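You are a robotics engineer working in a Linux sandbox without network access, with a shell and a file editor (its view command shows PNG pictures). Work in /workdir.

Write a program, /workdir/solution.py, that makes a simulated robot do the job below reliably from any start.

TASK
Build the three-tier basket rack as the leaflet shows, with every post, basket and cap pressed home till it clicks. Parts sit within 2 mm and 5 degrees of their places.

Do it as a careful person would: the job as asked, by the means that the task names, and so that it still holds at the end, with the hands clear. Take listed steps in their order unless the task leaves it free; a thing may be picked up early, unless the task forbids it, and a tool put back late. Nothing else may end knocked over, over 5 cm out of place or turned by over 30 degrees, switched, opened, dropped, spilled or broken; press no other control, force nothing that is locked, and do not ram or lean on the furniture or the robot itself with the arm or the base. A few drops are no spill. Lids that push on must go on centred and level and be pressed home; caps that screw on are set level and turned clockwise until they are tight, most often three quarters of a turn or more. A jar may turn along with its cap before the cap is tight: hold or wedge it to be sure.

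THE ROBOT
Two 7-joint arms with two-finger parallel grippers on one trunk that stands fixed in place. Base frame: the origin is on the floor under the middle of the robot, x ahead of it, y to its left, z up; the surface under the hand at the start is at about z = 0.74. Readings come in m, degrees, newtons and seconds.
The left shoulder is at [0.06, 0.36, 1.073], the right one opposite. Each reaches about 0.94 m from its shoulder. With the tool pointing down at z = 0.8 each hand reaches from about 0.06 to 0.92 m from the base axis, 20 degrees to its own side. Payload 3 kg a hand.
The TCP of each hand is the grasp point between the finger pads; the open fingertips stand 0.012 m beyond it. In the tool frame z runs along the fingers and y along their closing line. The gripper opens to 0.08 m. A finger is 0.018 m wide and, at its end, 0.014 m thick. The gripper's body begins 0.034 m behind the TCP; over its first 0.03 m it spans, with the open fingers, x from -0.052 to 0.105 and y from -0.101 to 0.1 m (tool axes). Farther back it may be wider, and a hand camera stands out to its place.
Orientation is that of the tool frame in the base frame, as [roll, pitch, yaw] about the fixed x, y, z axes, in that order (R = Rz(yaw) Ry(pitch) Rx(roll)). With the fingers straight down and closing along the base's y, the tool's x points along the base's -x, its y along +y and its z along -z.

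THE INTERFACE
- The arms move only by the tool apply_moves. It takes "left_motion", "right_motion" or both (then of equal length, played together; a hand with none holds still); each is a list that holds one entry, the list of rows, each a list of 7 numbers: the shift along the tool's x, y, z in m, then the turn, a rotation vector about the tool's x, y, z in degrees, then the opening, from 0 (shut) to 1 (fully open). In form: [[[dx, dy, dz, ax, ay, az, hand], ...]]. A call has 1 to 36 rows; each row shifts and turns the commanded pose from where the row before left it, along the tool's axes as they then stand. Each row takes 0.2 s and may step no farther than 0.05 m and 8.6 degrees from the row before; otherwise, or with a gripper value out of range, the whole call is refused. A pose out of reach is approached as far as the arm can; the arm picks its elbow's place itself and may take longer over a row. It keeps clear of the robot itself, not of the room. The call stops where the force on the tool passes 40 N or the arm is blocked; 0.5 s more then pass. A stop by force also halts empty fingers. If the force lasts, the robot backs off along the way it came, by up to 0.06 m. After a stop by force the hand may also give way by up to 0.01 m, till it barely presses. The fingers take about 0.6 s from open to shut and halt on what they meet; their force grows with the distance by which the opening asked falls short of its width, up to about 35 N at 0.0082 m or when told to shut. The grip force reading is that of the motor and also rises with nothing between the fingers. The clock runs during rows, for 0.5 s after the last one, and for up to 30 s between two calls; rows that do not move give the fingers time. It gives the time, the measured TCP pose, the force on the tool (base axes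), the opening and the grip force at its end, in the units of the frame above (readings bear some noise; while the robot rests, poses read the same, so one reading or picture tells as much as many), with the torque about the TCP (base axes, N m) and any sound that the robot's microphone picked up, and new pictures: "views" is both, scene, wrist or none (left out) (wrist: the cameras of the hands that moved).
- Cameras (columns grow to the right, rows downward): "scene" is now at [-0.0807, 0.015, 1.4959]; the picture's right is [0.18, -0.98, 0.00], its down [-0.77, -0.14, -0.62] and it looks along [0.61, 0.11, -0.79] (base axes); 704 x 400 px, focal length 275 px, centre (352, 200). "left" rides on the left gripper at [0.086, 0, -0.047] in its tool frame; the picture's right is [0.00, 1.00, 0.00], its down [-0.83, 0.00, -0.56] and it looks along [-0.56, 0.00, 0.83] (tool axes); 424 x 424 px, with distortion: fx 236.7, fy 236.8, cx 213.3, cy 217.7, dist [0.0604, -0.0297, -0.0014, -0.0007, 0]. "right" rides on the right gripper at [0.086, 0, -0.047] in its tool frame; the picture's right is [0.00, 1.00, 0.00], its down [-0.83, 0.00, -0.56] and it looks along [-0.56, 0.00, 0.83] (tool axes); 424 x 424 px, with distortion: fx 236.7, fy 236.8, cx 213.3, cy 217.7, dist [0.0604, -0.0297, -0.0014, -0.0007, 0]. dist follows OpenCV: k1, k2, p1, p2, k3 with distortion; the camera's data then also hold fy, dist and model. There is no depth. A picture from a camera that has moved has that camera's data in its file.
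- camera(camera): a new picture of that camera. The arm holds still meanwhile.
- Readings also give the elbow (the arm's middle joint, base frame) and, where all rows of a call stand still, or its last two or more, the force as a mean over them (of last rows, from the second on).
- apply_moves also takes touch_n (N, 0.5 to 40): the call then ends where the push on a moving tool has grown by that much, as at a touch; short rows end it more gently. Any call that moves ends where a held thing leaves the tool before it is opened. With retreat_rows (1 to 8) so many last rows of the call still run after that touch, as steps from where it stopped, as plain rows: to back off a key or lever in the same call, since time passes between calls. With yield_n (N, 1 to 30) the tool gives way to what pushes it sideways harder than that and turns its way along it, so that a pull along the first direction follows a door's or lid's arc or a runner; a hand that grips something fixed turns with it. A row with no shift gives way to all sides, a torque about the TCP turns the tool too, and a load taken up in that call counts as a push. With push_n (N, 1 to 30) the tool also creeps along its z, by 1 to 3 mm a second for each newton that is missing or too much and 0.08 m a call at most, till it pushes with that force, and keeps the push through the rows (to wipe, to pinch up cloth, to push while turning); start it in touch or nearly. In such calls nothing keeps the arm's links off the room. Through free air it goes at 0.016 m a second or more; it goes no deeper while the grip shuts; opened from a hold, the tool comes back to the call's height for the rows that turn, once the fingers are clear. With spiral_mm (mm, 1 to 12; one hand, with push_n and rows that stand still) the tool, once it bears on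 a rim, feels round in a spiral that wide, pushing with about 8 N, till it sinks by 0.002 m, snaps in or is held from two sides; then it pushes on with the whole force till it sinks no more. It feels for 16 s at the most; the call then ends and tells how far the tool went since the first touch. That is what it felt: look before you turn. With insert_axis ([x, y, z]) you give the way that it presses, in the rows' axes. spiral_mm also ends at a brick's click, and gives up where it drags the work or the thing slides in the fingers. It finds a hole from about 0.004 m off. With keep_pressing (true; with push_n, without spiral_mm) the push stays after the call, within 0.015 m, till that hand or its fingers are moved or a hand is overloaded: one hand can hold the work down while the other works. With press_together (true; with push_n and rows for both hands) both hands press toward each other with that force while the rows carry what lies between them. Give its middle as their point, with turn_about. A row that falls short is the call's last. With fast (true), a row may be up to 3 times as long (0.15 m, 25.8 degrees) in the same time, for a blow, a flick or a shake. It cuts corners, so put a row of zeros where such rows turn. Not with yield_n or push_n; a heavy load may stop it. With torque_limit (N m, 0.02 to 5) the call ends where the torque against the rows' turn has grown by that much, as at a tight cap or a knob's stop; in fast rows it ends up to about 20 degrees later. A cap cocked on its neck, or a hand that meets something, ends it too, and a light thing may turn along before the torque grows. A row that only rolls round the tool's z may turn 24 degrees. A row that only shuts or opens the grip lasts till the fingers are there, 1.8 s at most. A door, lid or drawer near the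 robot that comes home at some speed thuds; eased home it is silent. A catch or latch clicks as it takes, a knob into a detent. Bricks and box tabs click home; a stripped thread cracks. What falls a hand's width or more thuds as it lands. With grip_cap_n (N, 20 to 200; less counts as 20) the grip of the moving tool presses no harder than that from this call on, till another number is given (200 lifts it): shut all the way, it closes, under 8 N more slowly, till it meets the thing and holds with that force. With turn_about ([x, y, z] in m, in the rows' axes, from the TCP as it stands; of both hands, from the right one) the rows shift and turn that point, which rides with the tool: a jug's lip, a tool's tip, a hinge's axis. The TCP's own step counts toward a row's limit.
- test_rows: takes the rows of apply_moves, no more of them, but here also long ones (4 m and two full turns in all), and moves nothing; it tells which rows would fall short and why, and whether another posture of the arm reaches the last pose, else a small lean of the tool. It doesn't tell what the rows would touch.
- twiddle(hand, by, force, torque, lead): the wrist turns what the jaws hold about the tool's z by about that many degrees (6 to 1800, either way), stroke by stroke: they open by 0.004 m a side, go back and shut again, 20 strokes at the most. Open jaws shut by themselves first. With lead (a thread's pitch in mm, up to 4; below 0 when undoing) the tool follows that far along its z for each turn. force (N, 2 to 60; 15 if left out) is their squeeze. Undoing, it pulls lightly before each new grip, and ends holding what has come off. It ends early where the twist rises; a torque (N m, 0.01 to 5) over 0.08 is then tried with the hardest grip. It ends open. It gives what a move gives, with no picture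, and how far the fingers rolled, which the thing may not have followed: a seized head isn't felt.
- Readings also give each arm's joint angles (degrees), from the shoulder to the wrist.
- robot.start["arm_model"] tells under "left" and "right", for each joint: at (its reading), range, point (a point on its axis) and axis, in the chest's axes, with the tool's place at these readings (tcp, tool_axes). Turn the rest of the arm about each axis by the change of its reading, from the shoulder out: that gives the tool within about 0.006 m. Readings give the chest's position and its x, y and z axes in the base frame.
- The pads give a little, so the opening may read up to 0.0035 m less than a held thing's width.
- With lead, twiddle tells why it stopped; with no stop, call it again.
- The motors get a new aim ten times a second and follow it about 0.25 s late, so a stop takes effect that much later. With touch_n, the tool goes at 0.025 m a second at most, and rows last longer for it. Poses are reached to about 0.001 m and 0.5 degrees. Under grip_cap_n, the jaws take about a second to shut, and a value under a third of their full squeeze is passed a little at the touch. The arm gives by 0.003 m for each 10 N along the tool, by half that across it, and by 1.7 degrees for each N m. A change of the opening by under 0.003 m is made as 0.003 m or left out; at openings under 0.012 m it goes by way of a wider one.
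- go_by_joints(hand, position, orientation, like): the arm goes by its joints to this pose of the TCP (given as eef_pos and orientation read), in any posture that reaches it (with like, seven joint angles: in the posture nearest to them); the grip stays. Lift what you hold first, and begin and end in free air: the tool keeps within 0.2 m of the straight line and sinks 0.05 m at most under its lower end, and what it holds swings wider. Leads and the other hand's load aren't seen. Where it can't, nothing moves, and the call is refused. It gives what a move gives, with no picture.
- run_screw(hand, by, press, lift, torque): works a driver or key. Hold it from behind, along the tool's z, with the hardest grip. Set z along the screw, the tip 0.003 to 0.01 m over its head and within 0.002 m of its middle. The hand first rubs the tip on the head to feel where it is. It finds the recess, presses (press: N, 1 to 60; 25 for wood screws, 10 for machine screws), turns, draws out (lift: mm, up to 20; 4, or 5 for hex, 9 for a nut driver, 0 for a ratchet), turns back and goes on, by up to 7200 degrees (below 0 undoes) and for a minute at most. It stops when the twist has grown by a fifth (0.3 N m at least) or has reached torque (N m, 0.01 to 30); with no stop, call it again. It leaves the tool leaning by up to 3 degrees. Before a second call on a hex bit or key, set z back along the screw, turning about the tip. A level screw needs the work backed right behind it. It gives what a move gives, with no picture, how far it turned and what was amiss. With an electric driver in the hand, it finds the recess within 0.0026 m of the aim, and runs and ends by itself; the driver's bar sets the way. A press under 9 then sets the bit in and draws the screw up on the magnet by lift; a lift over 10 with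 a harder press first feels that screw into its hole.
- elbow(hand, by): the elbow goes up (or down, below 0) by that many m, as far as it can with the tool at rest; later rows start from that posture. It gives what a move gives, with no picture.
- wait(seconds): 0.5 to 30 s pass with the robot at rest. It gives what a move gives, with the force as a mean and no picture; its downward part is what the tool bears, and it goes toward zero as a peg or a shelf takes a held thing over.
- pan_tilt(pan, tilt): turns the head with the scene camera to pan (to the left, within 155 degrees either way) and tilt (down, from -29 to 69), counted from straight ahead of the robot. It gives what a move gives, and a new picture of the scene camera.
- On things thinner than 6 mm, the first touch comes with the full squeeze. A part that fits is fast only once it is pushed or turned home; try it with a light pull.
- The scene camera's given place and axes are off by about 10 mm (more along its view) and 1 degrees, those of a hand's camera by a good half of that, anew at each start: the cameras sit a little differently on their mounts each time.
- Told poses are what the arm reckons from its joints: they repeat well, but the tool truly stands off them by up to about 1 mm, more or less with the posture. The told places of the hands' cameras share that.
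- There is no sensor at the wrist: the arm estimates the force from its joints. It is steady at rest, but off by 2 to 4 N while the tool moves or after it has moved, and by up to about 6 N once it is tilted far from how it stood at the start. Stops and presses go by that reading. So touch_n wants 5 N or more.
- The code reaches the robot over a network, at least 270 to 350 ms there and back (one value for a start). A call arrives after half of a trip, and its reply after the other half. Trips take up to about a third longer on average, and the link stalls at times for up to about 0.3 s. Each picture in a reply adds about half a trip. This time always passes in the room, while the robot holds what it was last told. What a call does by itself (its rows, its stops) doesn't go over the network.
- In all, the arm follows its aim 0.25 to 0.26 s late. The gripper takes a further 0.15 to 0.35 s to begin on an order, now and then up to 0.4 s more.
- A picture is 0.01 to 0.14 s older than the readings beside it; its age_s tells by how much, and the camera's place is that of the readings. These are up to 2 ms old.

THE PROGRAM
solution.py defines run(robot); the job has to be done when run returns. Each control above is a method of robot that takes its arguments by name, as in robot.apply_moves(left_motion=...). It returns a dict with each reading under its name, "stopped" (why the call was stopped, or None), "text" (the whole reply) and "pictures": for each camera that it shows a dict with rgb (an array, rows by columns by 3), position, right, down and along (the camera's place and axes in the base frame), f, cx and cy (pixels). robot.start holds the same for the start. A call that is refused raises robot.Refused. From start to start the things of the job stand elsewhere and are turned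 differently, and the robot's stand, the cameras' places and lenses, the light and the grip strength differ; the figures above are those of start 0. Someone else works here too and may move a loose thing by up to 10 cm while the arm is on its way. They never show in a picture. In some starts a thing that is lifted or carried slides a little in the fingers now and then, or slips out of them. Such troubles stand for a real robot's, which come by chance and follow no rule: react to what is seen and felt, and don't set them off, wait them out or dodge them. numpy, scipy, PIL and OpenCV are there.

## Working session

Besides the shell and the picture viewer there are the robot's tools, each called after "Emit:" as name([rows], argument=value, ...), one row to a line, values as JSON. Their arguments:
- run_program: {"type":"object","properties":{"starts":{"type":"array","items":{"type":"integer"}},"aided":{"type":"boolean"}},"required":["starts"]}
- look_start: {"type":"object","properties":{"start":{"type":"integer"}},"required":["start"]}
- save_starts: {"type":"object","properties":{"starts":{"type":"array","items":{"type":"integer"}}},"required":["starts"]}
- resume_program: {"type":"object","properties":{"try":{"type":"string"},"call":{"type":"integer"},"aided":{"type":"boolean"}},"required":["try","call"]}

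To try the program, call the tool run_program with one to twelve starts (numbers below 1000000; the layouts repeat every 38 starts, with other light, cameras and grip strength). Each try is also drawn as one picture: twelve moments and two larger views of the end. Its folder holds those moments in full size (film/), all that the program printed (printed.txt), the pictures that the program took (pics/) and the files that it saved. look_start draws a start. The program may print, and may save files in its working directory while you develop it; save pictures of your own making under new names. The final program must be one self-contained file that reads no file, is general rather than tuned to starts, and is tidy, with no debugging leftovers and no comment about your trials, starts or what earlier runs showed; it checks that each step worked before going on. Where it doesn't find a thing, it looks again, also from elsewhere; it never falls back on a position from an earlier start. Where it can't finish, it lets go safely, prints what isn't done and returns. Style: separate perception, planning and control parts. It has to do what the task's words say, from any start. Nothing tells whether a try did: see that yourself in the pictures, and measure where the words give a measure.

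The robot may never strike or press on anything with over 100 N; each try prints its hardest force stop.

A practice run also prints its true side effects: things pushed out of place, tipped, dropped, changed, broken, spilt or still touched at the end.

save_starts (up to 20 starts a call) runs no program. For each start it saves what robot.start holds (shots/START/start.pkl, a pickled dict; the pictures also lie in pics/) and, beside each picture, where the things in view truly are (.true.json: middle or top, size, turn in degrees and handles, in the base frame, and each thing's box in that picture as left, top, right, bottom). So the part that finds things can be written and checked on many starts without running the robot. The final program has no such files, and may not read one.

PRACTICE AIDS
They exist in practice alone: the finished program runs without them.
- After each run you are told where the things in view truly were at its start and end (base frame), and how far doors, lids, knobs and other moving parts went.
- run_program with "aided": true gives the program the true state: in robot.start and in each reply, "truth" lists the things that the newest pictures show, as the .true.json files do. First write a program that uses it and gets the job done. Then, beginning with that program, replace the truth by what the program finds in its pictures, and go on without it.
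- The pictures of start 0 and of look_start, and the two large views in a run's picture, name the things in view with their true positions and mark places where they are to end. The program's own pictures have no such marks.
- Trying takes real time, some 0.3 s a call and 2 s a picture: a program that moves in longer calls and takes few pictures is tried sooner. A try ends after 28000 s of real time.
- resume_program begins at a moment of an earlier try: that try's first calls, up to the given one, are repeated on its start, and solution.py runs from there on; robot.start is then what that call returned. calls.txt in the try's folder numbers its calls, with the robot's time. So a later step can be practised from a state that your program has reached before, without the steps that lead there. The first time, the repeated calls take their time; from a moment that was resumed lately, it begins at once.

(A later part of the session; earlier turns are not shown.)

View /tmp/m1.png

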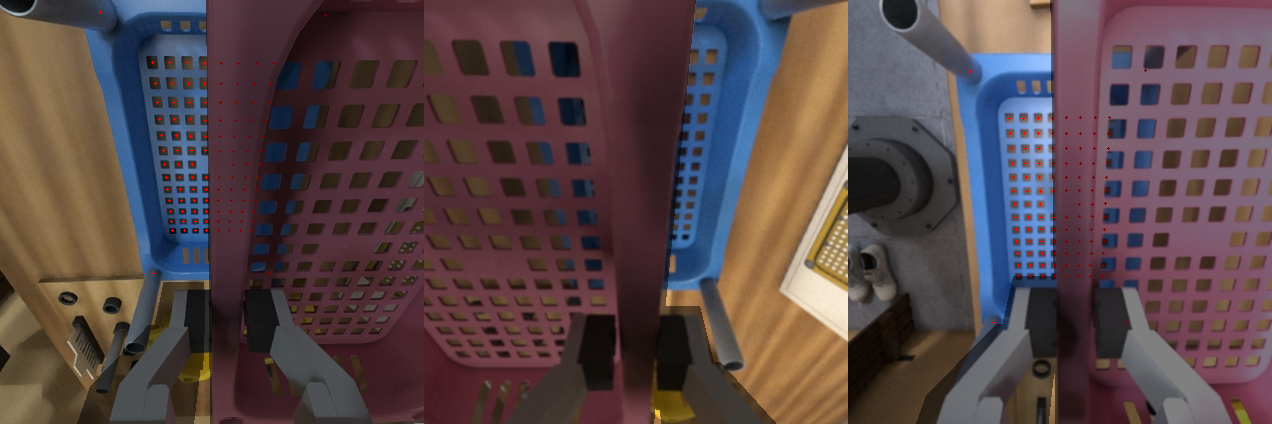

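```bash
cd /workdir/dev; wc -l src/*.py; cat build.py ed.py; cat src/00_head.py src/04_shapes.py src/05_world.py
```

```text
  152 src/00_head.py
   31 src/04_shapes.py
  121 src/05_world.py
  137 src/10_view.py
  187 src/11_basket.py
  170 src/12_parts.py
  201 src/13_survey.py
   60 src/20_reach.py
   86 src/21_room.py
  362 src/22_plans.py
  121 src/30_arm.py
  426 src/40_job.py
 2054 total
import sys,glob,os
os.chdir('/workdir/dev')
src=''.join(open(f).read() for f in sorted(glob.glob('src/*.py')))
open('/workdir/dev/sol.py','w').write(src.rstrip()+'\n')
if len(sys.argv)>1:
    open('/workdir/solution.py','w').write(src.rstrip()+'\n'+''.join('\n\n'+open(f).read() for f in sys.argv[1:] if f!='final'))
def sub(p,a,b,n=1):
    p='/workdir/dev/src/'+p if '/' not in p else p
    s=open(p).read(); assert s.count(a)>=1,(p,a); open(p,'w').write(s.replace(a,b) if n==0 else s.replace(a,b,n))
def redef(p,name,new):
    """Replaces a top-level function or a method by its name."""
    import re
    p='/workdir/dev/src/'+p; s=open(p).read()
    m=re.search(r'^( *)(def|class) '+name+r'\b.*?(?=^\1\S|^\S|\Z)',s,re.S|re.M); assert m,(p,name)
    body=m.group(0); tail=body[len(body.rstrip('\n')):]
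    open(p,'w').write(s[:m.start()]+(new.strip('\n')+tail if new.strip() else '')+s[m.end():])
"""Builds the three-tier basket rack in the order of its leaflet.

Blue basket, four posts, pink basket, four posts, yellow basket, four caps, two dividers.
The file has four parts: geometry, perception, planning and control. Lengths are in metres,
angles in degrees unless they are rotation vectors, and poses are 4 x 4 matrices.
"""
import contextlib
import copy
import itertools
from dataclasses import dataclass, field, replace

import cv2
import numpy as np
from scipy import ndimage
from scipy.optimize import least_squares, minimize
from scipy.spatial import cKDTree
from scipy.spatial.transform import Rotation

# ======================================================================================
# Geometry: the parts, the hand, and poses
# ======================================================================================

UP = np.array([0.0, 0.0, 1.0])
TABLE_GUESS = 0.74
BOARD_HEIGHT = 0.009

# A basket's frame lies in the middle of its perforated floor, with x along its length.
BASKET_HALF = np.array([0.116, 0.074])
HOLE_PITCH = np.array([0.013464, 0.0132])
HOLE_INDEX = np.array([(i, j) for i in np.arange(13) - 6 for j in np.arange(8) - 3.5
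                       if not (i == 0 and abs(j) < 1)])
HOLES = np.column_stack([HOLE_INDEX * HOLE_PITCH, np.zeros(len(HOLE_INDEX))])
SOCKET_HEIGHT = 0.044
SOCKETS = np.array([(x * 0.1044, y * 0.0623, SOCKET_HEIGHT) for x in (1, -1) for y in (1, -1)])
RIM_HEIGHT, RIM_MIDDLE = 0.037, 0.0682
SLOT_OFFSET = 0.0337
FLOOR_HALF_THICKNESS = 0.0015
FOOT_HEIGHT = 0.010
TIER_PITCH = 0.088

# Posts and caps have their frame at the tip of the spigot, with z along their axis.
# A profile is a list of (radius, height) rings.
POST_PROFILE = np.array([(0.007, 0), (0.007, 0.012), (0.0083, 0.012), (0.0083, 0.088)])
CAP_PROFILE = np.array([(0.0069, 0), (0.0069, 0.010), (0.0107, 0.010), (0.0101, 0.021),
                        (0.007, 0.023), (0.002, 0.024)])
POST_LENGTH = 0.088
SPIGOTS = {'post': 0.012, 'cap': 0.010}

# A divider's frame lies in the middle of its lower edge, with x along that edge.
DIVIDER_HEIGHT, DIVIDER_SHOULDER = 0.050, 0.037

# A board's frame lies under the middle of its divider, with x pointing to the row of posts.
BOARD_LOW, BOARD_HIGH = np.array([-0.035, -0.13]), np.array([0.23, 0.13])
BOARD_POSTS = np.array([(0.058, y, 0) for y in (-0.09, -0.03, 0.03, 0.09)])
BOARD_RINGS = np.array([(0.003, y, 0) for y in (-0.105, 0.105)])

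SHOULDERS = {'left': np.array([0.06, 0.36, 1.073]), 'right': np.array([0.06, -0.36, 1.073])}
SIDES = {'left': 1, 'right': -1}
FULL_GAP = 0.08
FINGERTIP = 0.012
CAMERA_PLACE = np.array([0.086, 0.0, -0.047])
FINGERS_DOWN = np.diag([-1.0, 1.0, -1.0])


CLOCK = 0  #DBG
import pickle; PICTURES = itertools.count()  #DBG
def plain(x): return [plain(i) for i in x] if isinstance(x, list) else (type(x).__name__, {k: plain(v) for k, v in vars(x).items()}) if hasattr(x, '__dataclass_fields__') else x  #DBG
def dump(tag, views, **data): pickle.dump((CLOCK, tag, [(v.number, v.arm.name, v.arm.mount, v.tool, v.gap) for v in views if v], data), open('events.pkl', 'ab'))  #DBG


def log(*items):  #DBG
    open('log.txt', 'a').write(' '.join(['%5.0f' % CLOCK, *map(str, items)]) + '\n')  #DBG


def fmt(pose):  #DBG
    a = Rotation.from_matrix(pose[:3, :3]).as_euler('xyz', degrees=True)  #DBG
    return '(%.1f %.1f %.1f | %.1f %.1f %.1f)' % (*(pose[:3, 3] * 1e3), *a)  #DBG


def frame(position=(0, 0, 0), rotvec=(0, 0, 0)):
    pose = np.eye(4)
    pose[:3, :3] = Rotation.from_rotvec(rotvec).as_matrix()
    pose[:3, 3] = position
    return pose


def level_frame(position, yaw):
    return frame(position, np.radians(yaw) * UP)


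def axis_frame(position, axis):
    """The frame at position whose z is the given axis."""
    hinge = np.cross(UP, axis)
    sine = np.linalg.norm(hinge)
    return frame(position, np.arctan2(sine, axis[2]) * (hinge / sine if sine > 1e-9 else np.eye(3)[0]))


def transform(pose, points):
    return np.asarray(points, float) @ pose[:3, :3].T + pose[:3, 3]


def inverse(pose):
    return np.linalg.inv(pose)


def shifted(pose, shift):
    """The pose moved by a shift given in the base frame."""
    return frame(shift) @ pose


def at_height(pose, z):
    return shifted(pose, (z - pose[2, 3]) * UP)


def yaw_of(pose):
    return np.degrees(np.arctan2(pose[1, 0], pose[0, 0]))


def tilt_of(pose):
    return np.degrees(np.arccos(np.clip(pose[2, 2], -1, 1)))


def wrap(angle, period=360):
    return (angle + period / 2) % period - period / 2


def unit(vector):
    return np.asarray(vector, float) / np.linalg.norm(vector, axis=-1, keepdims=True)


def difference(pose, other):
    """Distance and angle between two poses."""
    turn = Rotation.from_matrix(pose[:3, :3].T @ other[:3, :3])
    return np.linalg.norm(pose[:3, 3] - other[:3, 3]), np.degrees(turn.magnitude())


def tool_pose(position, yaw=0.0, lean=0.0, roll=0.0):
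    """Fingers down, turned by yaw; a positive lean raises the side of the hand camera."""
    pose = level_frame(position, yaw)
    pose[:3, :3] = pose[:3, :3] @ FINGERS_DOWN
    return pose @ frame(rotvec=np.radians([roll, lean, 0]))


def tool_angles(pose):
    """The yaw, lean and roll that tool_pose takes to give this orientation."""
    _, _, z, w = Rotation.from_matrix(pose[:3, :3] @ FINGERS_DOWN).as_quat()
    yaw = wrap(np.degrees(2 * np.arctan2(z, w)))
    swing = Rotation.from_matrix(tool_pose((0, 0, 0), yaw)[:3, :3].T @ pose[:3, :3])
    roll, lean, _ = swing.as_rotvec(degrees=True)
    return np.array([yaw, lean, roll])


# ======================================================================================
# Geometry: shapes, and what is known about the table
# ======================================================================================

def box(low, high):
    return np.array(list(itertools.product(*zip(low, high))), float)


def rings(profile, count=24):
    angles = np.arange(count) * 2 * np.pi / count
    return np.array([(r * np.cos(a), r * np.sin(a), z) for r, z in profile for a in angles])


def plate(*edges):
    """A thin upright plate through the given (half width, height) edges."""
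    return np.array([(x * half, y, z) for half, z in edges for x in (1, -1) for y in (0.001, -0.001)])


BASKET_HULL = np.vstack([box((-0.116, -0.068, 0.026), (0.116, 0.068, SOCKET_HEIGHT)),
                         box((-0.110, -0.074, 0.026), (0.110, 0.074, SOCKET_HEIGHT)),
                         box((-0.096, -0.056, -0.001), (0.096, 0.056, 0.0))])

# The convex pieces of each part.
BODIES = {'post': [rings(POST_PROFILE[:2]), rings(POST_PROFILE[2:])],
          'cap': [rings(CAP_PROFILE[:2]), rings(CAP_PROFILE[2:])],
          'cap in ring': [rings([(0.0105, 0), (0.0105, 0.006)]), rings(CAP_PROFILE[2:])],
          'divider': [plate((0.051, 0), (0.058, DIVIDER_SHOULDER)),
                      plate((0.022, DIVIDER_SHOULDER), (0.016, DIVIDER_HEIGHT))]}
MIDDLES = {kind: np.vstack(bodies)[:, 2].max() / 2 * UP for kind, bodies in BODIES.items()}


def block(low, high, step=0.008):
    """Points that fill a box."""
    axes = [np.linspace(a, b, int(np.ceil((b - a) / step)) + 1) for a, b in zip(low, high)]
    return np.stack(np.meshgrid(*axes), -1).reshape(-1, 3)


def basket_points():
    points = block((*-BASKET_HALF, 0), (*BASKET_HALF, SOCKET_HEIGHT))
    x, y, z = np.abs(points).T
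    points[:, 2] = np.where(x < 0.06, np.minimum(z, RIM_HEIGHT), z)
    return points[(x > 0.1) | (y > 0.06) | (z == 0)]


COLOURS = ('blue', 'pink', 'yellow')
LEAFLET = ['blue'] + 4 * ['post'] + ['pink'] + 4 * ['post'] + ['yellow'] + 4 * ['cap'] + 2 * ['divider']
POINTS = {'post': rings([(0.0083, z) for z in np.linspace(0, POST_LENGTH, 12)], 6),
          'cap': rings(CAP_PROFILE, 8),
          'divider': block((-0.058, 0, 0), (0.058, 0, DIVIDER_HEIGHT)),
          **dict.fromkeys(COLOURS, basket_points())}
HOLDER_POINTS = np.vstack([rings([(0.011, 0.004), (0.011, 0.011)], 8) + post for post in BOARD_POSTS]
                          + [rings([(0.0105, 0.006)], 8) + ring for ring in BOARD_RINGS]
                          + [block((-0.005, -0.056, 0.004), (0.005, 0.056, 0.011))])


def name_of(kind):
    return kind + ' basket' if kind in COLOURS else kind


@dataclass(eq=False)
class Part:
    """A post, cap or divider, or a basket, whose kind is its colour."""
    kind: str
    pose: np.ndarray
    inspected: bool = False                             # whether it was seen from close by

    @property
    def middle(self):
        return transform(self.pose, MIDDLES.get(self.kind, 0.02 * UP))

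    def points(self):
        return transform(self.pose, POINTS[self.kind])

    def bodies(self):
        return [transform(self.pose, body) for body in BODIES.get(self.kind, [BASKET_HULL])]


@dataclass
class World:
    """What is known about the table."""
    table: float = TABLE_GUESS
    front_edge: float = 0.0
    bare: np.ndarray = None                             # map of where bare wood was seen
    scenery: np.ndarray = None                          # points of things that are not ours
    boards: list = field(default_factory=list)
    loose: list = field(default_factory=list)
    doubted: list = field(default_factory=list)         # finds that a closer look did not bear out
    site: np.ndarray = None                             # where the rack is to be built
    rack: np.ndarray = None                             # pose of the rack's top basket
    tiers: int = 0
    unpressed: bool = False                             # that basket has not clicked yet
    filled: list = field(default_factory=list)          # that basket's sockets with a post or cap
    slotted: list = field(default_factory=list)         # its slots with a divider

    @property
    def middle(self):
        """The point midway between the places of the two dividers."""
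        return np.mean([board[:3, 3] for board in self.boards], 0)

    def left_to_do(self):
        """The kinds of the parts that are not home yet, in the leaflet's order."""
        done = max(0, 5 * self.tiers - 4) + len(self.filled) + len(self.slotted) - self.unpressed
        return LEAFLET[done:]

    def next_kind(self):
        return next(iter(self.left_to_do()), None)

    def next_tier(self):
        return shifted(self.rack, TIER_PITCH * UP) if self.tiers else self.site

    def add_tier(self, pose):
        height = self.table + FOOT_HEIGHT + self.tiers * TIER_PITCH
        self.rack = level_frame((*pose[:2, 3], height), yaw_of(pose))
        self.tiers, self.filled = self.tiers + 1, []

    def parts(self, kind):
        return [part for part in self.loose if part.kind == kind]

    def board_depth(self, points):
        """How far inside a board's outline the points are; negative outside."""
        local = [transform(inverse(board), points)[..., :2] for board in self.boards]
        return np.max([np.minimum(xy - BOARD_LOW, BOARD_HIGH - xy).min(-1) for xy in local], 0)

    def ground(self, points, margin=0.0):
        return self.table + BOARD_HEIGHT * (self.board_depth(points) > -margin)

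    def seat(self, kind, place):
        """The pose of a part that is home in a socket or slot of the top basket."""
        if kind == 'divider':
            return self.rack @ level_frame((place * SLOT_OFFSET, 0, FLOOR_HALF_THICKNESS), 90)
        return self.rack @ frame(SOCKETS[place] - SPIGOTS[kind] * UP)

    def open_places(self, kind):
        if kind == 'divider':
            return [slot for slot in (1, -1) if slot not in self.slotted]
        return [socket for socket in range(4) if socket not in self.filled]

    def rack_parts(self):
        parts = []
        for tier in range(self.tiers):
            below = (tier + 1 - self.tiers) * TIER_PITCH * UP
            parts.append(Part(COLOURS[tier], shifted(self.rack, below)))
            kind = 'cap' if tier == 2 else 'post'
            sockets = self.filled if tier + 1 == self.tiers else range(4)
            parts += [Part(kind, shifted(self.seat(kind, socket), below)) for socket in sockets]
        return parts + [Part('divider', self.seat('divider', slot)) for slot in self.slotted]

    def obstacles(self, without=()):
        return np.vstack([part.points() for part in self.loose + self.rack_parts() if part not in without]
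                         + [transform(board, HOLDER_POINTS) for board in self.boards] + [self.scenery])
```

```bash
cd /workdir/dev; cat src/30_arm.py src/20_reach.py
```

```text
# ======================================================================================
# Control: one arm
# ======================================================================================

class Trouble(Exception):
    """A step did not work out as planned."""


class Missing(Trouble):
    """A thing is not where it was thought to be, so the table has to be looked at again."""


class Arm:
    """Turns target poses into rows, and keeps track of the pose that was last commanded."""

    MAX_ROWS = 36

    def __init__(self, robot, name):
        self.robot, self.name, self.side = robot, name, SIDES[name]
        self.mount = np.zeros(6)
        self.load = None                                # the held part, posed in the tool frame
        self.held_gap = 0.0
        self.clicks = 0
        self.read(robot.start)
        self.aim = self.pose.copy()
        self.opening = min(self.gap, FULL_GAP)

    def read(self, reply):
        self.pose = frame(reply[self.name + '_eef_pos'])
        angles = reply[self.name + '_orientation']
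        self.pose[:3, :3] = Rotation.from_euler('xyz', angles, degrees=True).as_matrix()
        self.gap = reply[self.name + '_finger_gap']
        self.stopped = reply['stopped']
        self.clicks += 'snap' in str(reply.get('heard'))
        global CLOCK; CLOCK = reply['clock']  #DBG
        self.joints = reply.get(self.name + '_joint angles'); self.force = reply[self.name + '_ft_force']  #DBG
        if reply.get('heard'): log('   heard', reply['heard'])  #DBG
        if self.stopped and 'as much as was asked' not in self.stopped: log('   STOP', self.stopped, fmt(self.pose), self.gap)  #DBG
        extra = [l for l in reply['text'].split('\n') if l and not l.startswith(('clock', 'left', 'right', 'chest', 'head', 'stopped', 'heard', 'truth'))]  #DBG
        if extra and reply['clock'] > 0: log('   TEXT', str(extra)[:300])  #DBG

    def look(self):
        return View(self.robot.camera(camera=self.name)['pictures'][self.name], self)

    def send(self, poses, **options):
        """Plays one row for each pose. False if the robot stopped it."""
        rows = []
        for before, after in zip([self.aim, *poses], poses):
            move = inverse(before) @ after
            rotvec = Rotation.from_matrix(move[:3, :3]).as_rotvec(degrees=True)
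            rows.append([*move[:3, 3], *rotvec, self.opening / FULL_GAP])
        for part in np.array_split(np.array(rows), -(-len(rows) // self.MAX_ROWS)):
            self.read(self.robot.apply_moves(**{self.name + '_motion': [part.tolist()]}, **options))
            if self.stopped:
                break
        self.aim = (self.pose if self.stopped else poses[-1]).copy()
        if self.load and self.gap < self.held_gap - min(0.008, 0.6 * self.held_gap):
            kind, self.load = self.load.kind, None
            raise Missing(f'the {name_of(kind)} slipped out of the fingers')
        return not self.stopped

    def move(self, *goals, step=0.042, pivot=(0, 0, 0)):
        """Goes through the goals in free air."""
        poses = [pose for start, goal in zip([self.aim, *goals], goals)
                 for pose in tool_path(self.name, start, goal, step, pivot=pivot)]
        if not self.send(poses + poses[-1:]):
            raise Trouble(f'the {self.name} arm met something on its way')
        distance, angle = difference(self.aim, self.pose)
        if distance > 0.002 or angle > 1: log('   off', round(distance * 1e3, 1), round(angle, 1), fmt(self.aim), self.joints)  #DBG
        if distance > 0.001 or angle > 0.6:
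            self.aim = self.pose.copy()
        if distance > 0.008 or angle > 4:
            raise Trouble(f'the {self.name} arm fell short of its goal')

    def approach(self, goal, pivot=(0, 0, 0)):
        """Comes down onto the goal, making up on the way for what the arm trails its aim by."""
        self.move(shifted(goal, 0.008 * UP), step=0.02, pivot=pivot)
        self.aim = self.pose.copy()
        self.move(goal, step=0.004, pivot=pivot)

    def feel(self, goal, force, step=0.0015):
        """Goes straight to the goal until the push has grown by the force. True at such a touch."""
        start = self.aim
        if self.send(tool_path(self.name, start, goal, step), touch_n=force):
            return False
        way = unit(goal[:3, 3] - start[:3, 3])
        self.aim = shifted(start, way * (way @ (self.pose[:3, 3] - start[:3, 3])))
        return True

    def push_down(self, depth, force, step=0.0015):
        return self.feel(shifted(self.aim, -depth * UP), force, step)

    def rise(self, height, step=0.02):
        self.move(shifted(self.aim, height * UP), step=step)

    def circle(self, radius, sink=0.001):
        """Rubs lightly round a widening spiral, so that a held part can drop into its seat."""
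        centre = shifted(self.aim, -sink * UP)
        self.send([shifted(centre, radius * min(1, 1.2 * u) * np.array([np.cos(a), np.sin(a), 0]))
                   for u, a in zip(np.linspace(0, 1, 31), np.linspace(0, 6 * np.pi, 31))] + [centre])

    def set_opening(self, opening):
        self.opening = opening
        self.send([self.aim] * 3)

    def grip(self, part, width):
        """Shuts the fingers on a part of this width. True if they hold it."""
        self.set_opening(0.0)
        log('   grip', part.kind, self.gap, self.force)  #DBG
        if not max(width - 0.005, 0.0003) < self.gap < width + 0.004:
            return False
        self.load, self.held_gap = Part(part.kind, inverse(self.pose) @ part.pose), self.gap
        return True

    def release(self):
        """Opens the fingers, and returns the part that they held."""
        part, self.load = Part(self.load.kind, self.pose @ self.load.pose), None
        self.set_opening(self.held_gap + 0.018)
        return part


# ======================================================================================
# Planning
# ======================================================================================

SHORTEST_STRETCH, LONGEST_STRETCH = 0.185, 0.705
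EASY_STRETCH = 0.23             # nearer to the shoulder than this, the elbow has to swing aside
WORK_WIDTH = 0.55               # the hands stay this near the middle between the boards
HOVER = 0.07                    # how far short of a grasp the last look is taken
CAP_ROOM = 0.09                 # a cap nearer than this to the rack is hard to pick up
SETTING_LEANS = (-20, 42)       # how far the tool can lean with its fingers at the table

# Where the tool's point is put: below a post's top, and above the other parts' own frames.
POST_GRIP, CAP_GRIP, STEM_GRIP, DIVIDER_GRIP, RIM_GRIP = 0.012, 0.0235, 0.004, 0.046, 0.0425
WIDTHS = {'post': 0.0162, 'cap': 0.0205, 'stem': 0.0132, 'divider': 0.0015, 'rim': 0.014}
STANDARD_HOLDS = {kind: inverse(tool_pose(height * UP)) for kind, height in
                  (('post', POST_LENGTH - POST_GRIP), ('cap', CAP_GRIP), ('divider', DIVIDER_GRIP))}


def wrist_middle(arm, pose):
    """The tool yaw at which the wrist's last joint is in the middle of its range."""
    x, y = pose[:2, 3] - SHOULDERS[arm][:2]
    return np.degrees(np.arctan2(y, x)) - 45 * SIDES[arm]


def wrist_angles(arm, pose):
    """Yaw, lean and roll, with the yaw counted the way round that the wrist can turn."""
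    angles = tool_angles(pose)
    middle = wrist_middle(arm, pose) if np.hypot(*angles[1:]) < 60 else 0.0
    angles[0] = middle + wrap(angles[0] - middle)
    return angles


def stretch(arm, pose):
    """The distance from the shoulder to the wrist."""
    along = pose[:3, 2]
    wrist = pose[:3, 3] - 0.207 * along - SHOULDERS[arm]
    return np.linalg.norm(wrist - 0.088 * unit(wrist - along * (wrist @ along)))


def reach_margin(arm, pose):
    """How much farther the arm could go at this pose; negative where it cannot get there."""
    distance = stretch(arm, pose)
    spare_turn = 150 - abs(wrap(tool_angles(pose)[0] - wrist_middle(arm, pose)))
    return min(LONGEST_STRETCH - distance, distance - SHORTEST_STRETCH, spare_turn * 0.003)


def within_reach(arm, pose, *reached):
    """The pose, moved level toward or away from the shoulder as far as the arm demands.

    The arm is taken to manage whatever stretch it has at the poses in `reached`.
    """
    known = [stretch(arm, other) for other in reached]
    shortest, longest = min([EASY_STRETCH, *known]) - 0.002, max([LONGEST_STRETCH, *known]) + 0.002
    for _ in range(4):
        distance = stretch(arm, pose)
        excess = distance - np.clip(distance, shortest, longest)
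        pose = shifted(pose, excess * unit((SHOULDERS[arm] - pose[:3, 3]) * [1, 1, 0]))
    return pose
```

```bash
cd /workdir/dev; cat src/40_job.py
```

```text
# ======================================================================================
# Control: the job
# ======================================================================================

TOUCH, PRESS = 6, 24            # newtons
MOST_STEPS, MOST_TROUBLES = 110, 14
MOST_TROUBLES = 4  #DBG


class Builder:
    """Does the leaflet's steps in turn, and picks up from where things are after a trouble."""

    def __init__(self, robot):
        self.world = World()
        self.arms = {name: Arm(robot, name) for name in SIDES}
        self.first_views = [View(robot.start['pictures'][name], arm) for name, arm in self.arms.items()
                            if name in robot.start['pictures']]
        self.calibrated = set()
        self.surveys = 0
        self.surveyed = False

    def build(self):
        troubles = 0
        for _ in range(MOST_STEPS):
            if not self.world.next_kind() or troubles >= MOST_TROUBLES:
                break
            try:
                self.next_step()
            except Trouble as trouble:
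                print(f'Trying again: {trouble}.')
                log('TROUBLE')  #DBG
                troubles += 1
                self.surveyed = self.surveyed and not isinstance(trouble, Missing)
                self.get_clear()

    def next_step(self):
        dump('state', [], world=plain(self.world), surveyed=self.surveyed, arms={n: (a.mount, plain(a.load), a.held_gap, a.aim, a.opening) for n, a in self.arms.items()})  #DBG
        kind = self.world.next_kind()
        arm = next((arm for arm in self.arms.values() if arm.load), None)
        if arm:
            self.fit(arm) if arm.load.kind == kind and self.surveyed else self.put_aside(arm)
        elif not self.surveyed:
            self.survey()
        elif self.world.unpressed:
            self.press_basket()
        else:
            self.fetch(kind)

    # ---- Getting about ------------------------------------------------------------------

    def travel(self, arm, goal, pivot=(0, 0, 0)):
        for other in self.arms.values():
            if other is not arm:
                self.park(other)
        self.go(arm, goal, pivot)

    def go(self, arm, goal, pivot=(0, 0, 0)):
        arm.move(*plan_route(self.world, arm.name, arm.aim, goal, arm.opening, arm.load, pivot), pivot=pivot)

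    def park(self, arm):
        place = parking_pose(self.world, arm.name)
        if difference(arm.aim, place)[0] > 0.02:
            self.go(arm, place)

    def get_clear(self):
        """Raises the hands off whatever they were at."""
        for arm in self.arms.values():
            with contextlib.suppress(Trouble):
                height = min(0.08, self.world.table + 0.36 - arm.aim[2, 3])
                if height > 0.01:
                    arm.move(within_reach(arm.name, shifted(arm.aim, height * UP)), step=0.02)

    def view_from(self, arm, pose, opening=0.06):
        if not arm.load:
            arm.opening = opening
        self.travel(arm, within_reach(arm.name, pose))
        return arm.look()

    # ---- Looking ------------------------------------------------------------------------

    def survey(self):
        """Looks over the whole table from above; at first, also calibrates the cameras."""
        world, views, self.first_views = self.world, self.first_views, []
        self.surveys += 1
        if not world.boards:
            views += [self.view_from(arm, opening_view(world, arm.name, self.surveys), FULL_GAP)
                      for arm in self.arms.values()]
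        area = work_area(world, views)
        if area is None:
            raise Missing('the baskets were not found')
        for arm in self.arms.values():
            views += [self.view_from(arm, pose, FULL_GAP) for pose in survey_views(world, arm.name, area, self.surveys)]
            if arm.name not in self.calibrated:
                self.calibrate(arm, rough_basket(views, 'blue', world.table))
        for view in views:
            view.update()
        read_table(views, world)
        log('survey', {k: len(world.parts(k)) for k in POINTS}, 'table', round(world.table, 4), 'edge', world.front_edge)  #DBG
        dump('survey', views, world=plain(world))  #DBG
        if not world.boards:
            raise Missing('the boards with the parts were not found')
        self.surveyed = True

    def calibrate(self, arm, guess):
        """Finds how the hand camera really sits, from views of the blue basket's floor."""
        if guess is None:
            raise Missing('the blue basket was not found')
        sightings = []
        for pose in calibration_views(arm.name, guess):
            arm.opening = FULL_GAP
            arm.move(pose) if sightings else self.travel(arm, pose)
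            sighting = search_basket(arm.look(), 'blue', guess)
            if sighting:
                sightings.append(sighting)
                guess = level_frame((*sighting.pose[:2, 3], guess[2, 3]), yaw_of(sighting.pose))
        if len(sightings) < 4:
            raise Missing('the blue basket was not seen well enough')
        mount, pose, miss = solve_mount(sightings, self.world.table + FOOT_HEIGHT, 0.003 if self.calibrated else 0.01)
        log('calibrated', arm.name, len(sightings), round(miss, 2), mount.round(4), fmt(pose))  #DBG
        if miss > 1.5:
            raise Missing('the blue basket moved while it was looked at')
        share = 0.5 if self.calibrated else 1.0
        self.world.table += share * (pose[2, 3] - FOOT_HEIGHT - self.world.table)
        arm.mount = mount
        self.calibrated.add(arm.name)

    def locate(self, part, views):
        """Renews a loose part's pose from views taken close to it."""
        pose = sight_loose(self.world, part, views)
        dump('locate', views, part=plain(part), result=pose)  #DBG
        log('   locate', part.kind, fmt(part.pose), '->', pose is not None and fmt(pose))  #DBG
        if pose is None:
            self.world.doubted.append(part)
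            raise Missing(f'the {name_of(part.kind)} is not where it was')
        part.pose, part.inspected = pose, True

    def inspect(self, part):
        """Looks at a part from where its pose shows best."""
        plan = plan_inspection(self.world, part)
        if plan is None:
            self.world.doubted.append(part)
            raise Missing(f'the {name_of(part.kind)} cannot be looked at')
        name, poses = plan
        self.locate(part, [self.view_from(self.arms[name], pose) for pose in poses])

    def locate_rack(self, view):
        """Renews the rack's pose. True if the rack had stayed about where it was."""
        before = self.world.rack
        sighting = search_basket(view, COLOURS[self.world.tiers - 1], before, level=True)
        dump('rack', [view], before=before, tiers=self.world.tiers, result=sighting and sighting.pose)  #DBG
        if sighting is None:
            raise Trouble('the rack was not seen')
        self.world.rack = sighting.pose
        log('   rack', len(sighting.holes), fmt(sighting.pose))  #DBG
        distance, angle = difference(before, sighting.pose)
        return distance < 0.015 and angle < 8

    def locate_load(self, arm, view):
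        pose = sight_load(view, arm.load)
        dump('load', [view], part=plain(arm.load), result=pose)  #DBG
        if pose is None:
            log('   load not seen')  #DBG
        else:
            arm.load.pose = pose

    # ---- Picking up and putting down ----------------------------------------------------

    def fetch(self, kind):
        """Gets the next part into a hand, or first moves a cap that is in the rack's way."""
        world = self.world
        if kind == 'blue':
            world.site = plan_rack_place(world)
            log('site', fmt(world.site), 'caps in the way', len(caps_in_the_way(world)))  #DBG
        for cap in caps_in_the_way(world) if world.tiers < 3 else ():
            if not cap.inspected:
                return self.inspect(cap)
            if plan_grasp(world, cap):
                return self.put_aside(self.pick_up(cap)[0])
        part = choose_part(world, kind)
        if part is None:
            world.doubted.clear()
            raise Missing(f'no {name_of(kind)} was found')
        arm, purpose = self.pick_up(part)
        if purpose != 'fit':
            self.put_aside(arm)

    def pick_up(self, part):
        """Takes a part. Returns the arm that holds it, and whether it is held ready to fit."""
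        world = self.world
        log('pick', part.kind, fmt(part.pose))  #DBG
        if needs_inspection(part):
            self.inspect(part)
        for _ in range(3):
            planned = plan_grasp(world, part)
            if planned is None:
                world.doubted.append(part)
                raise Missing(f'the {name_of(part.kind)} cannot be grasped')
            arm = self.arms[planned.arm]
            log('   grasp', planned.arm, planned.purpose, round(planned.cost, 2), tool_angles(planned.tool).round(), round(reach_margin(planned.arm, planned.tool), 3))  #DBG
            self.locate(part, [self.view_from(arm, planned.tool @ frame((0, 0, -HOVER)), planned.opening)])
            grasp = follow_grasp(world, part, planned)
            if grasp:
                break
        else:
            raise Missing(f'the {name_of(part.kind)} does not stay in place')
        arm.move(grasp.tool @ frame((0, 0, -0.036)))
        if arm.feel(grasp.tool, 8, step=0.004):
            log('   touched at', fmt(inverse(grasp.tool) @ arm.pose))  #DBG
        if difference(arm.pose, grasp.tool)[0] > 0.004 or not arm.grip(part, grasp.width):
            arm.set_opening(grasp.opening)
            raise Missing(f'the fingers missed the {name_of(part.kind)}')
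        world.loose.remove(part)
        if part.kind in SPIGOTS:
            arm.load.pose = between_the_pads(arm.load)
        arm.rise(0.025, step=0.01)
        if grasp.purpose == 'hand over':
            arm = self.hand_over(arm)
        return arm, grasp.purpose

    def hand_over(self, giver):
        """Turns a part round by passing it to the other hand."""
        taker = next(arm for arm in self.arms.values() if arm is not giver)
        kind = giver.load.kind
        log('hand over')  #DBG
        offer, take = plan_hand_over(self.world, giver.name, giver.load)
        self.travel(giver, offer)
        self.locate_load(giver, giver.look())
        offer, take = plan_hand_over(self.world, giver.name, giver.load)
        giver.move(offer)
        taker.opening = 0.04
        self.go(taker, take @ frame((0, 0, -0.12)))
        taker.move(take @ frame((0, 0, -0.035)))
        taker.look()  #DBG
        taker.feel(take, 8, step=0.004)
        held = taker.grip(Part(kind, giver.pose @ giver.load.pose), WIDTHS[kind])
        if held:
            taker.load.pose = between_the_pads(taker.load)
            giver.release()
        else:
            taker.set_opening(0.04)
        for arm in (giver, taker) if held else (taker,):
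            arm.move(arm.aim @ frame((0, 0, -0.12)))
        if not held:
            raise Trouble(f'the other hand missed the {name_of(kind)}')
        return taker

    def put_aside(self, arm):
        """Stands the held part on a clear spot."""
        if arm.load.kind in SPIGOTS:
            self.locate_load(arm, arm.look())
        tool = plan_setting_down(self.world, arm.name, arm.load)
        if tool is None:
            raise Trouble(f'there is no room to put the {name_of(arm.load.kind)} down')
        log('put aside', arm.name, fmt(tool @ arm.load.pose), tool_angles(tool).round())  #DBG
        self.world.loose.append(self.set_down(arm, tool))

    def set_down(self, arm, tool):
        self.travel(arm, shifted(tool, 0.012 * UP))
        arm.push_down(0.016, TOUCH)
        log('   down at', fmt(inverse(tool) @ arm.pose))  #DBG
        part = arm.release()
        arm.move(arm.aim @ frame((0, 0, -0.04)), step=0.02)
        return part

    # ---- Fitting ------------------------------------------------------------------------

    def fit(self, arm):
        kind = arm.load.kind
        log('fit', kind, arm.name)  #DBG
        if kind == 'blue':
            self.lay_base(arm)
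        elif kind in COLOURS:
            self.stack_basket(arm)
        elif kind == 'divider':
            self.slot_divider(arm)
        else:
            self.plug_in(arm)

    def lay_base(self, arm):
        world = self.world
        self.locate_load(arm, arm.look())
        tool, _ = basket_placing(arm.name, arm.load.pose, world.site)
        basket = self.set_down(arm, tool)
        world.add_tier(basket.pose)
        arm.rise(0.04)
        self.locate_rack(arm.look())

    def hover_over(self, arm, place, height):
        """Brings the held part over its place, and measures both in one picture."""
        for _ in range(3):
            cost, home = plan_fitting(self.world, arm.name, arm.load.kind, arm.load.pose, place)
            if not np.isfinite(cost):
                break
            view = self.view_from(arm, shifted(home, height * UP))
            self.locate_load(arm, view)
            if self.locate_rack(view.past(arm.load)):
                return refit(self.world, arm.load, place, home)
        raise Trouble(f'the place of the {name_of(arm.load.kind)} is out of reach')

    def seek_seat(self, arm, home, entry):
        """Lowers the held part until it has entered its seat, which begins `entry` above home."""
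        arm.approach(shifted(home, (entry + 0.004) * UP))
        for radius in (0.0018, 0.0028, None):
            arm.feel(at_height(arm.aim, home[2, 3] - 0.003), TOUCH)
            log('   poke', fmt(inverse(home @ arm.load.pose) @ arm.pose @ arm.load.pose), arm.force)  #DBG
            if arm.pose[2, 3] < home[2, 3] + entry - 0.004:
                return True
            if radius:
                arm.circle(radius)
        return False

    def plug_in(self, arm):
        """Puts the held post or cap into a socket and presses it home."""
        world, kind = self.world, arm.load.kind
        cost, socket = best_place(world, arm.name, kind, arm.load.pose)
        if not np.isfinite(cost):
            return self.put_aside(arm)
        for _ in range(3):
            home = self.hover_over(arm, socket, 0.04 if kind == 'post' else 0.085)
            clicks = arm.clicks
            if self.seek_seat(arm, home, SPIGOTS[kind]):
                break
            arm.rise(0.02)
        else:
            self.put_aside(arm)
            raise Trouble(f'the {kind} does not enter its socket')
        for force in (PRESS - 4, PRESS + 6):
            if arm.clicks == clicks:
                arm.push_down(0.03, force, step=0.002)
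                log('   press', force, fmt(inverse(home @ arm.load.pose) @ arm.pose @ arm.load.pose), arm.gap)  #DBG
        if arm.clicks == clicks:
            arm.rise(0.03)
            raise Trouble(f'the {kind} did not click')
        arm.release()
        world.filled.append(socket)
        arm.rise(0.04)

    def stack_basket(self, arm):
        """Sets the held basket onto the four posts."""
        world = self.world
        for _ in range(4):
            home = self.hover_with_basket(arm)
            if self.seek_seat(arm, home, 0.0105):
                break
            arm.rise(0.02)
        else:
            raise Trouble(f'the {name_of(arm.load.kind)} does not go onto the posts')
        world.add_tier(arm.release().pose)
        world.unpressed = True
        arm.rise(0.05)

    def hover_with_basket(self, arm):
        """Measures the held basket and the one below in one picture; gives the tool's pose at home."""
        world = self.world
        for _ in range(3):
            home, _ = basket_placing(arm.name, arm.load.pose, world.next_tier())
            view = self.view_from(arm, peeking_pose(home, arm.load))
            self.locate_load(arm, view)
            log('   held', fmt(arm.load.pose))  #DBG
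            if self.locate_rack(view.past(arm.load)):
                home, _ = basket_placing(arm.name, arm.load.pose, world.next_tier())
                arm.move(shifted(home, 0.03 * UP))
                return home
        raise Trouble('the rack does not stay in place')

    def press_basket(self):
        """Presses the top basket home in the middle of its floor, with shut fingers."""
        world = self.world
        name, tool = plan_pressing(world, [arm.name for arm in sorted(self.arms.values(), key=lambda arm: abs(arm.aim[1, 3]))])
        arm = self.arms[name]
        if not self.locate_rack(self.view_from(arm, shifted(tool, 0.11 * UP), 0.0)):
            return
        clicks = arm.clicks
        arm.move(shifted(plan_pressing(world, [name])[1], 0.012 * UP))
        for force in (PRESS, PRESS + 8):
            if arm.clicks == clicks:
                arm.push_down(0.045, force, step=0.002)
                log('   press basket', force, fmt(arm.pose))  #DBG
        arm.rise(0.1, step=0.04)
        if arm.clicks == clicks:
            raise Trouble(f'the {name_of(COLOURS[world.tiers - 1])} did not click')
        world.unpressed = False

    def slot_divider(self, arm):
        """Slides the held divider down its slots."""
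        world = self.world
        cost, slot = best_place(world, arm.name, 'divider', arm.load.pose)
        for _ in range(3):
            home = self.hover_over(arm, slot, 0.075)
            arm.approach(shifted(home, 0.042 * UP))
            for radius in (0.0015, 0.0025, None):
                arm.feel(at_height(arm.aim, home[2, 3] - 0.004), TOUCH, step=0.002)
                log('   poke', fmt(inverse(home @ arm.load.pose) @ arm.pose @ arm.load.pose), arm.force)  #DBG
                if arm.pose[2, 3] < home[2, 3] + 0.002:
                    arm.look()  #DBG
                    arm.release()
                    world.slotted.append(slot)
                    arm.rise(0.06)
                    arm.look()  #DBG
                    return
                if radius:
                    arm.circle(radius)
            arm.look()  #DBG
            arm.rise(0.045)
        raise Trouble('the divider does not go into its slots')

    def finish(self):
        """Lets go of anything that is still held, and takes the hands away."""
        for arm in self.arms.values():
            with contextlib.suppress(Trouble):
                if arm.load:
                    self.put_aside(arm)
            with contextlib.suppress(Trouble):
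                self.park(arm)


def run(robot):
    builder = Builder(robot)
    global BUILDER; BUILDER = builder  #DBG
    try:
        builder.build()
    except robot.Refused as refusal:
        print(f'The robot refused a call: {refusal}')
    builder.finish()
    left_to_do = builder.world.left_to_do()
    print('Not done: ' + ', '.join(left_to_do) + '.' if left_to_do else 'The rack is built.')
```

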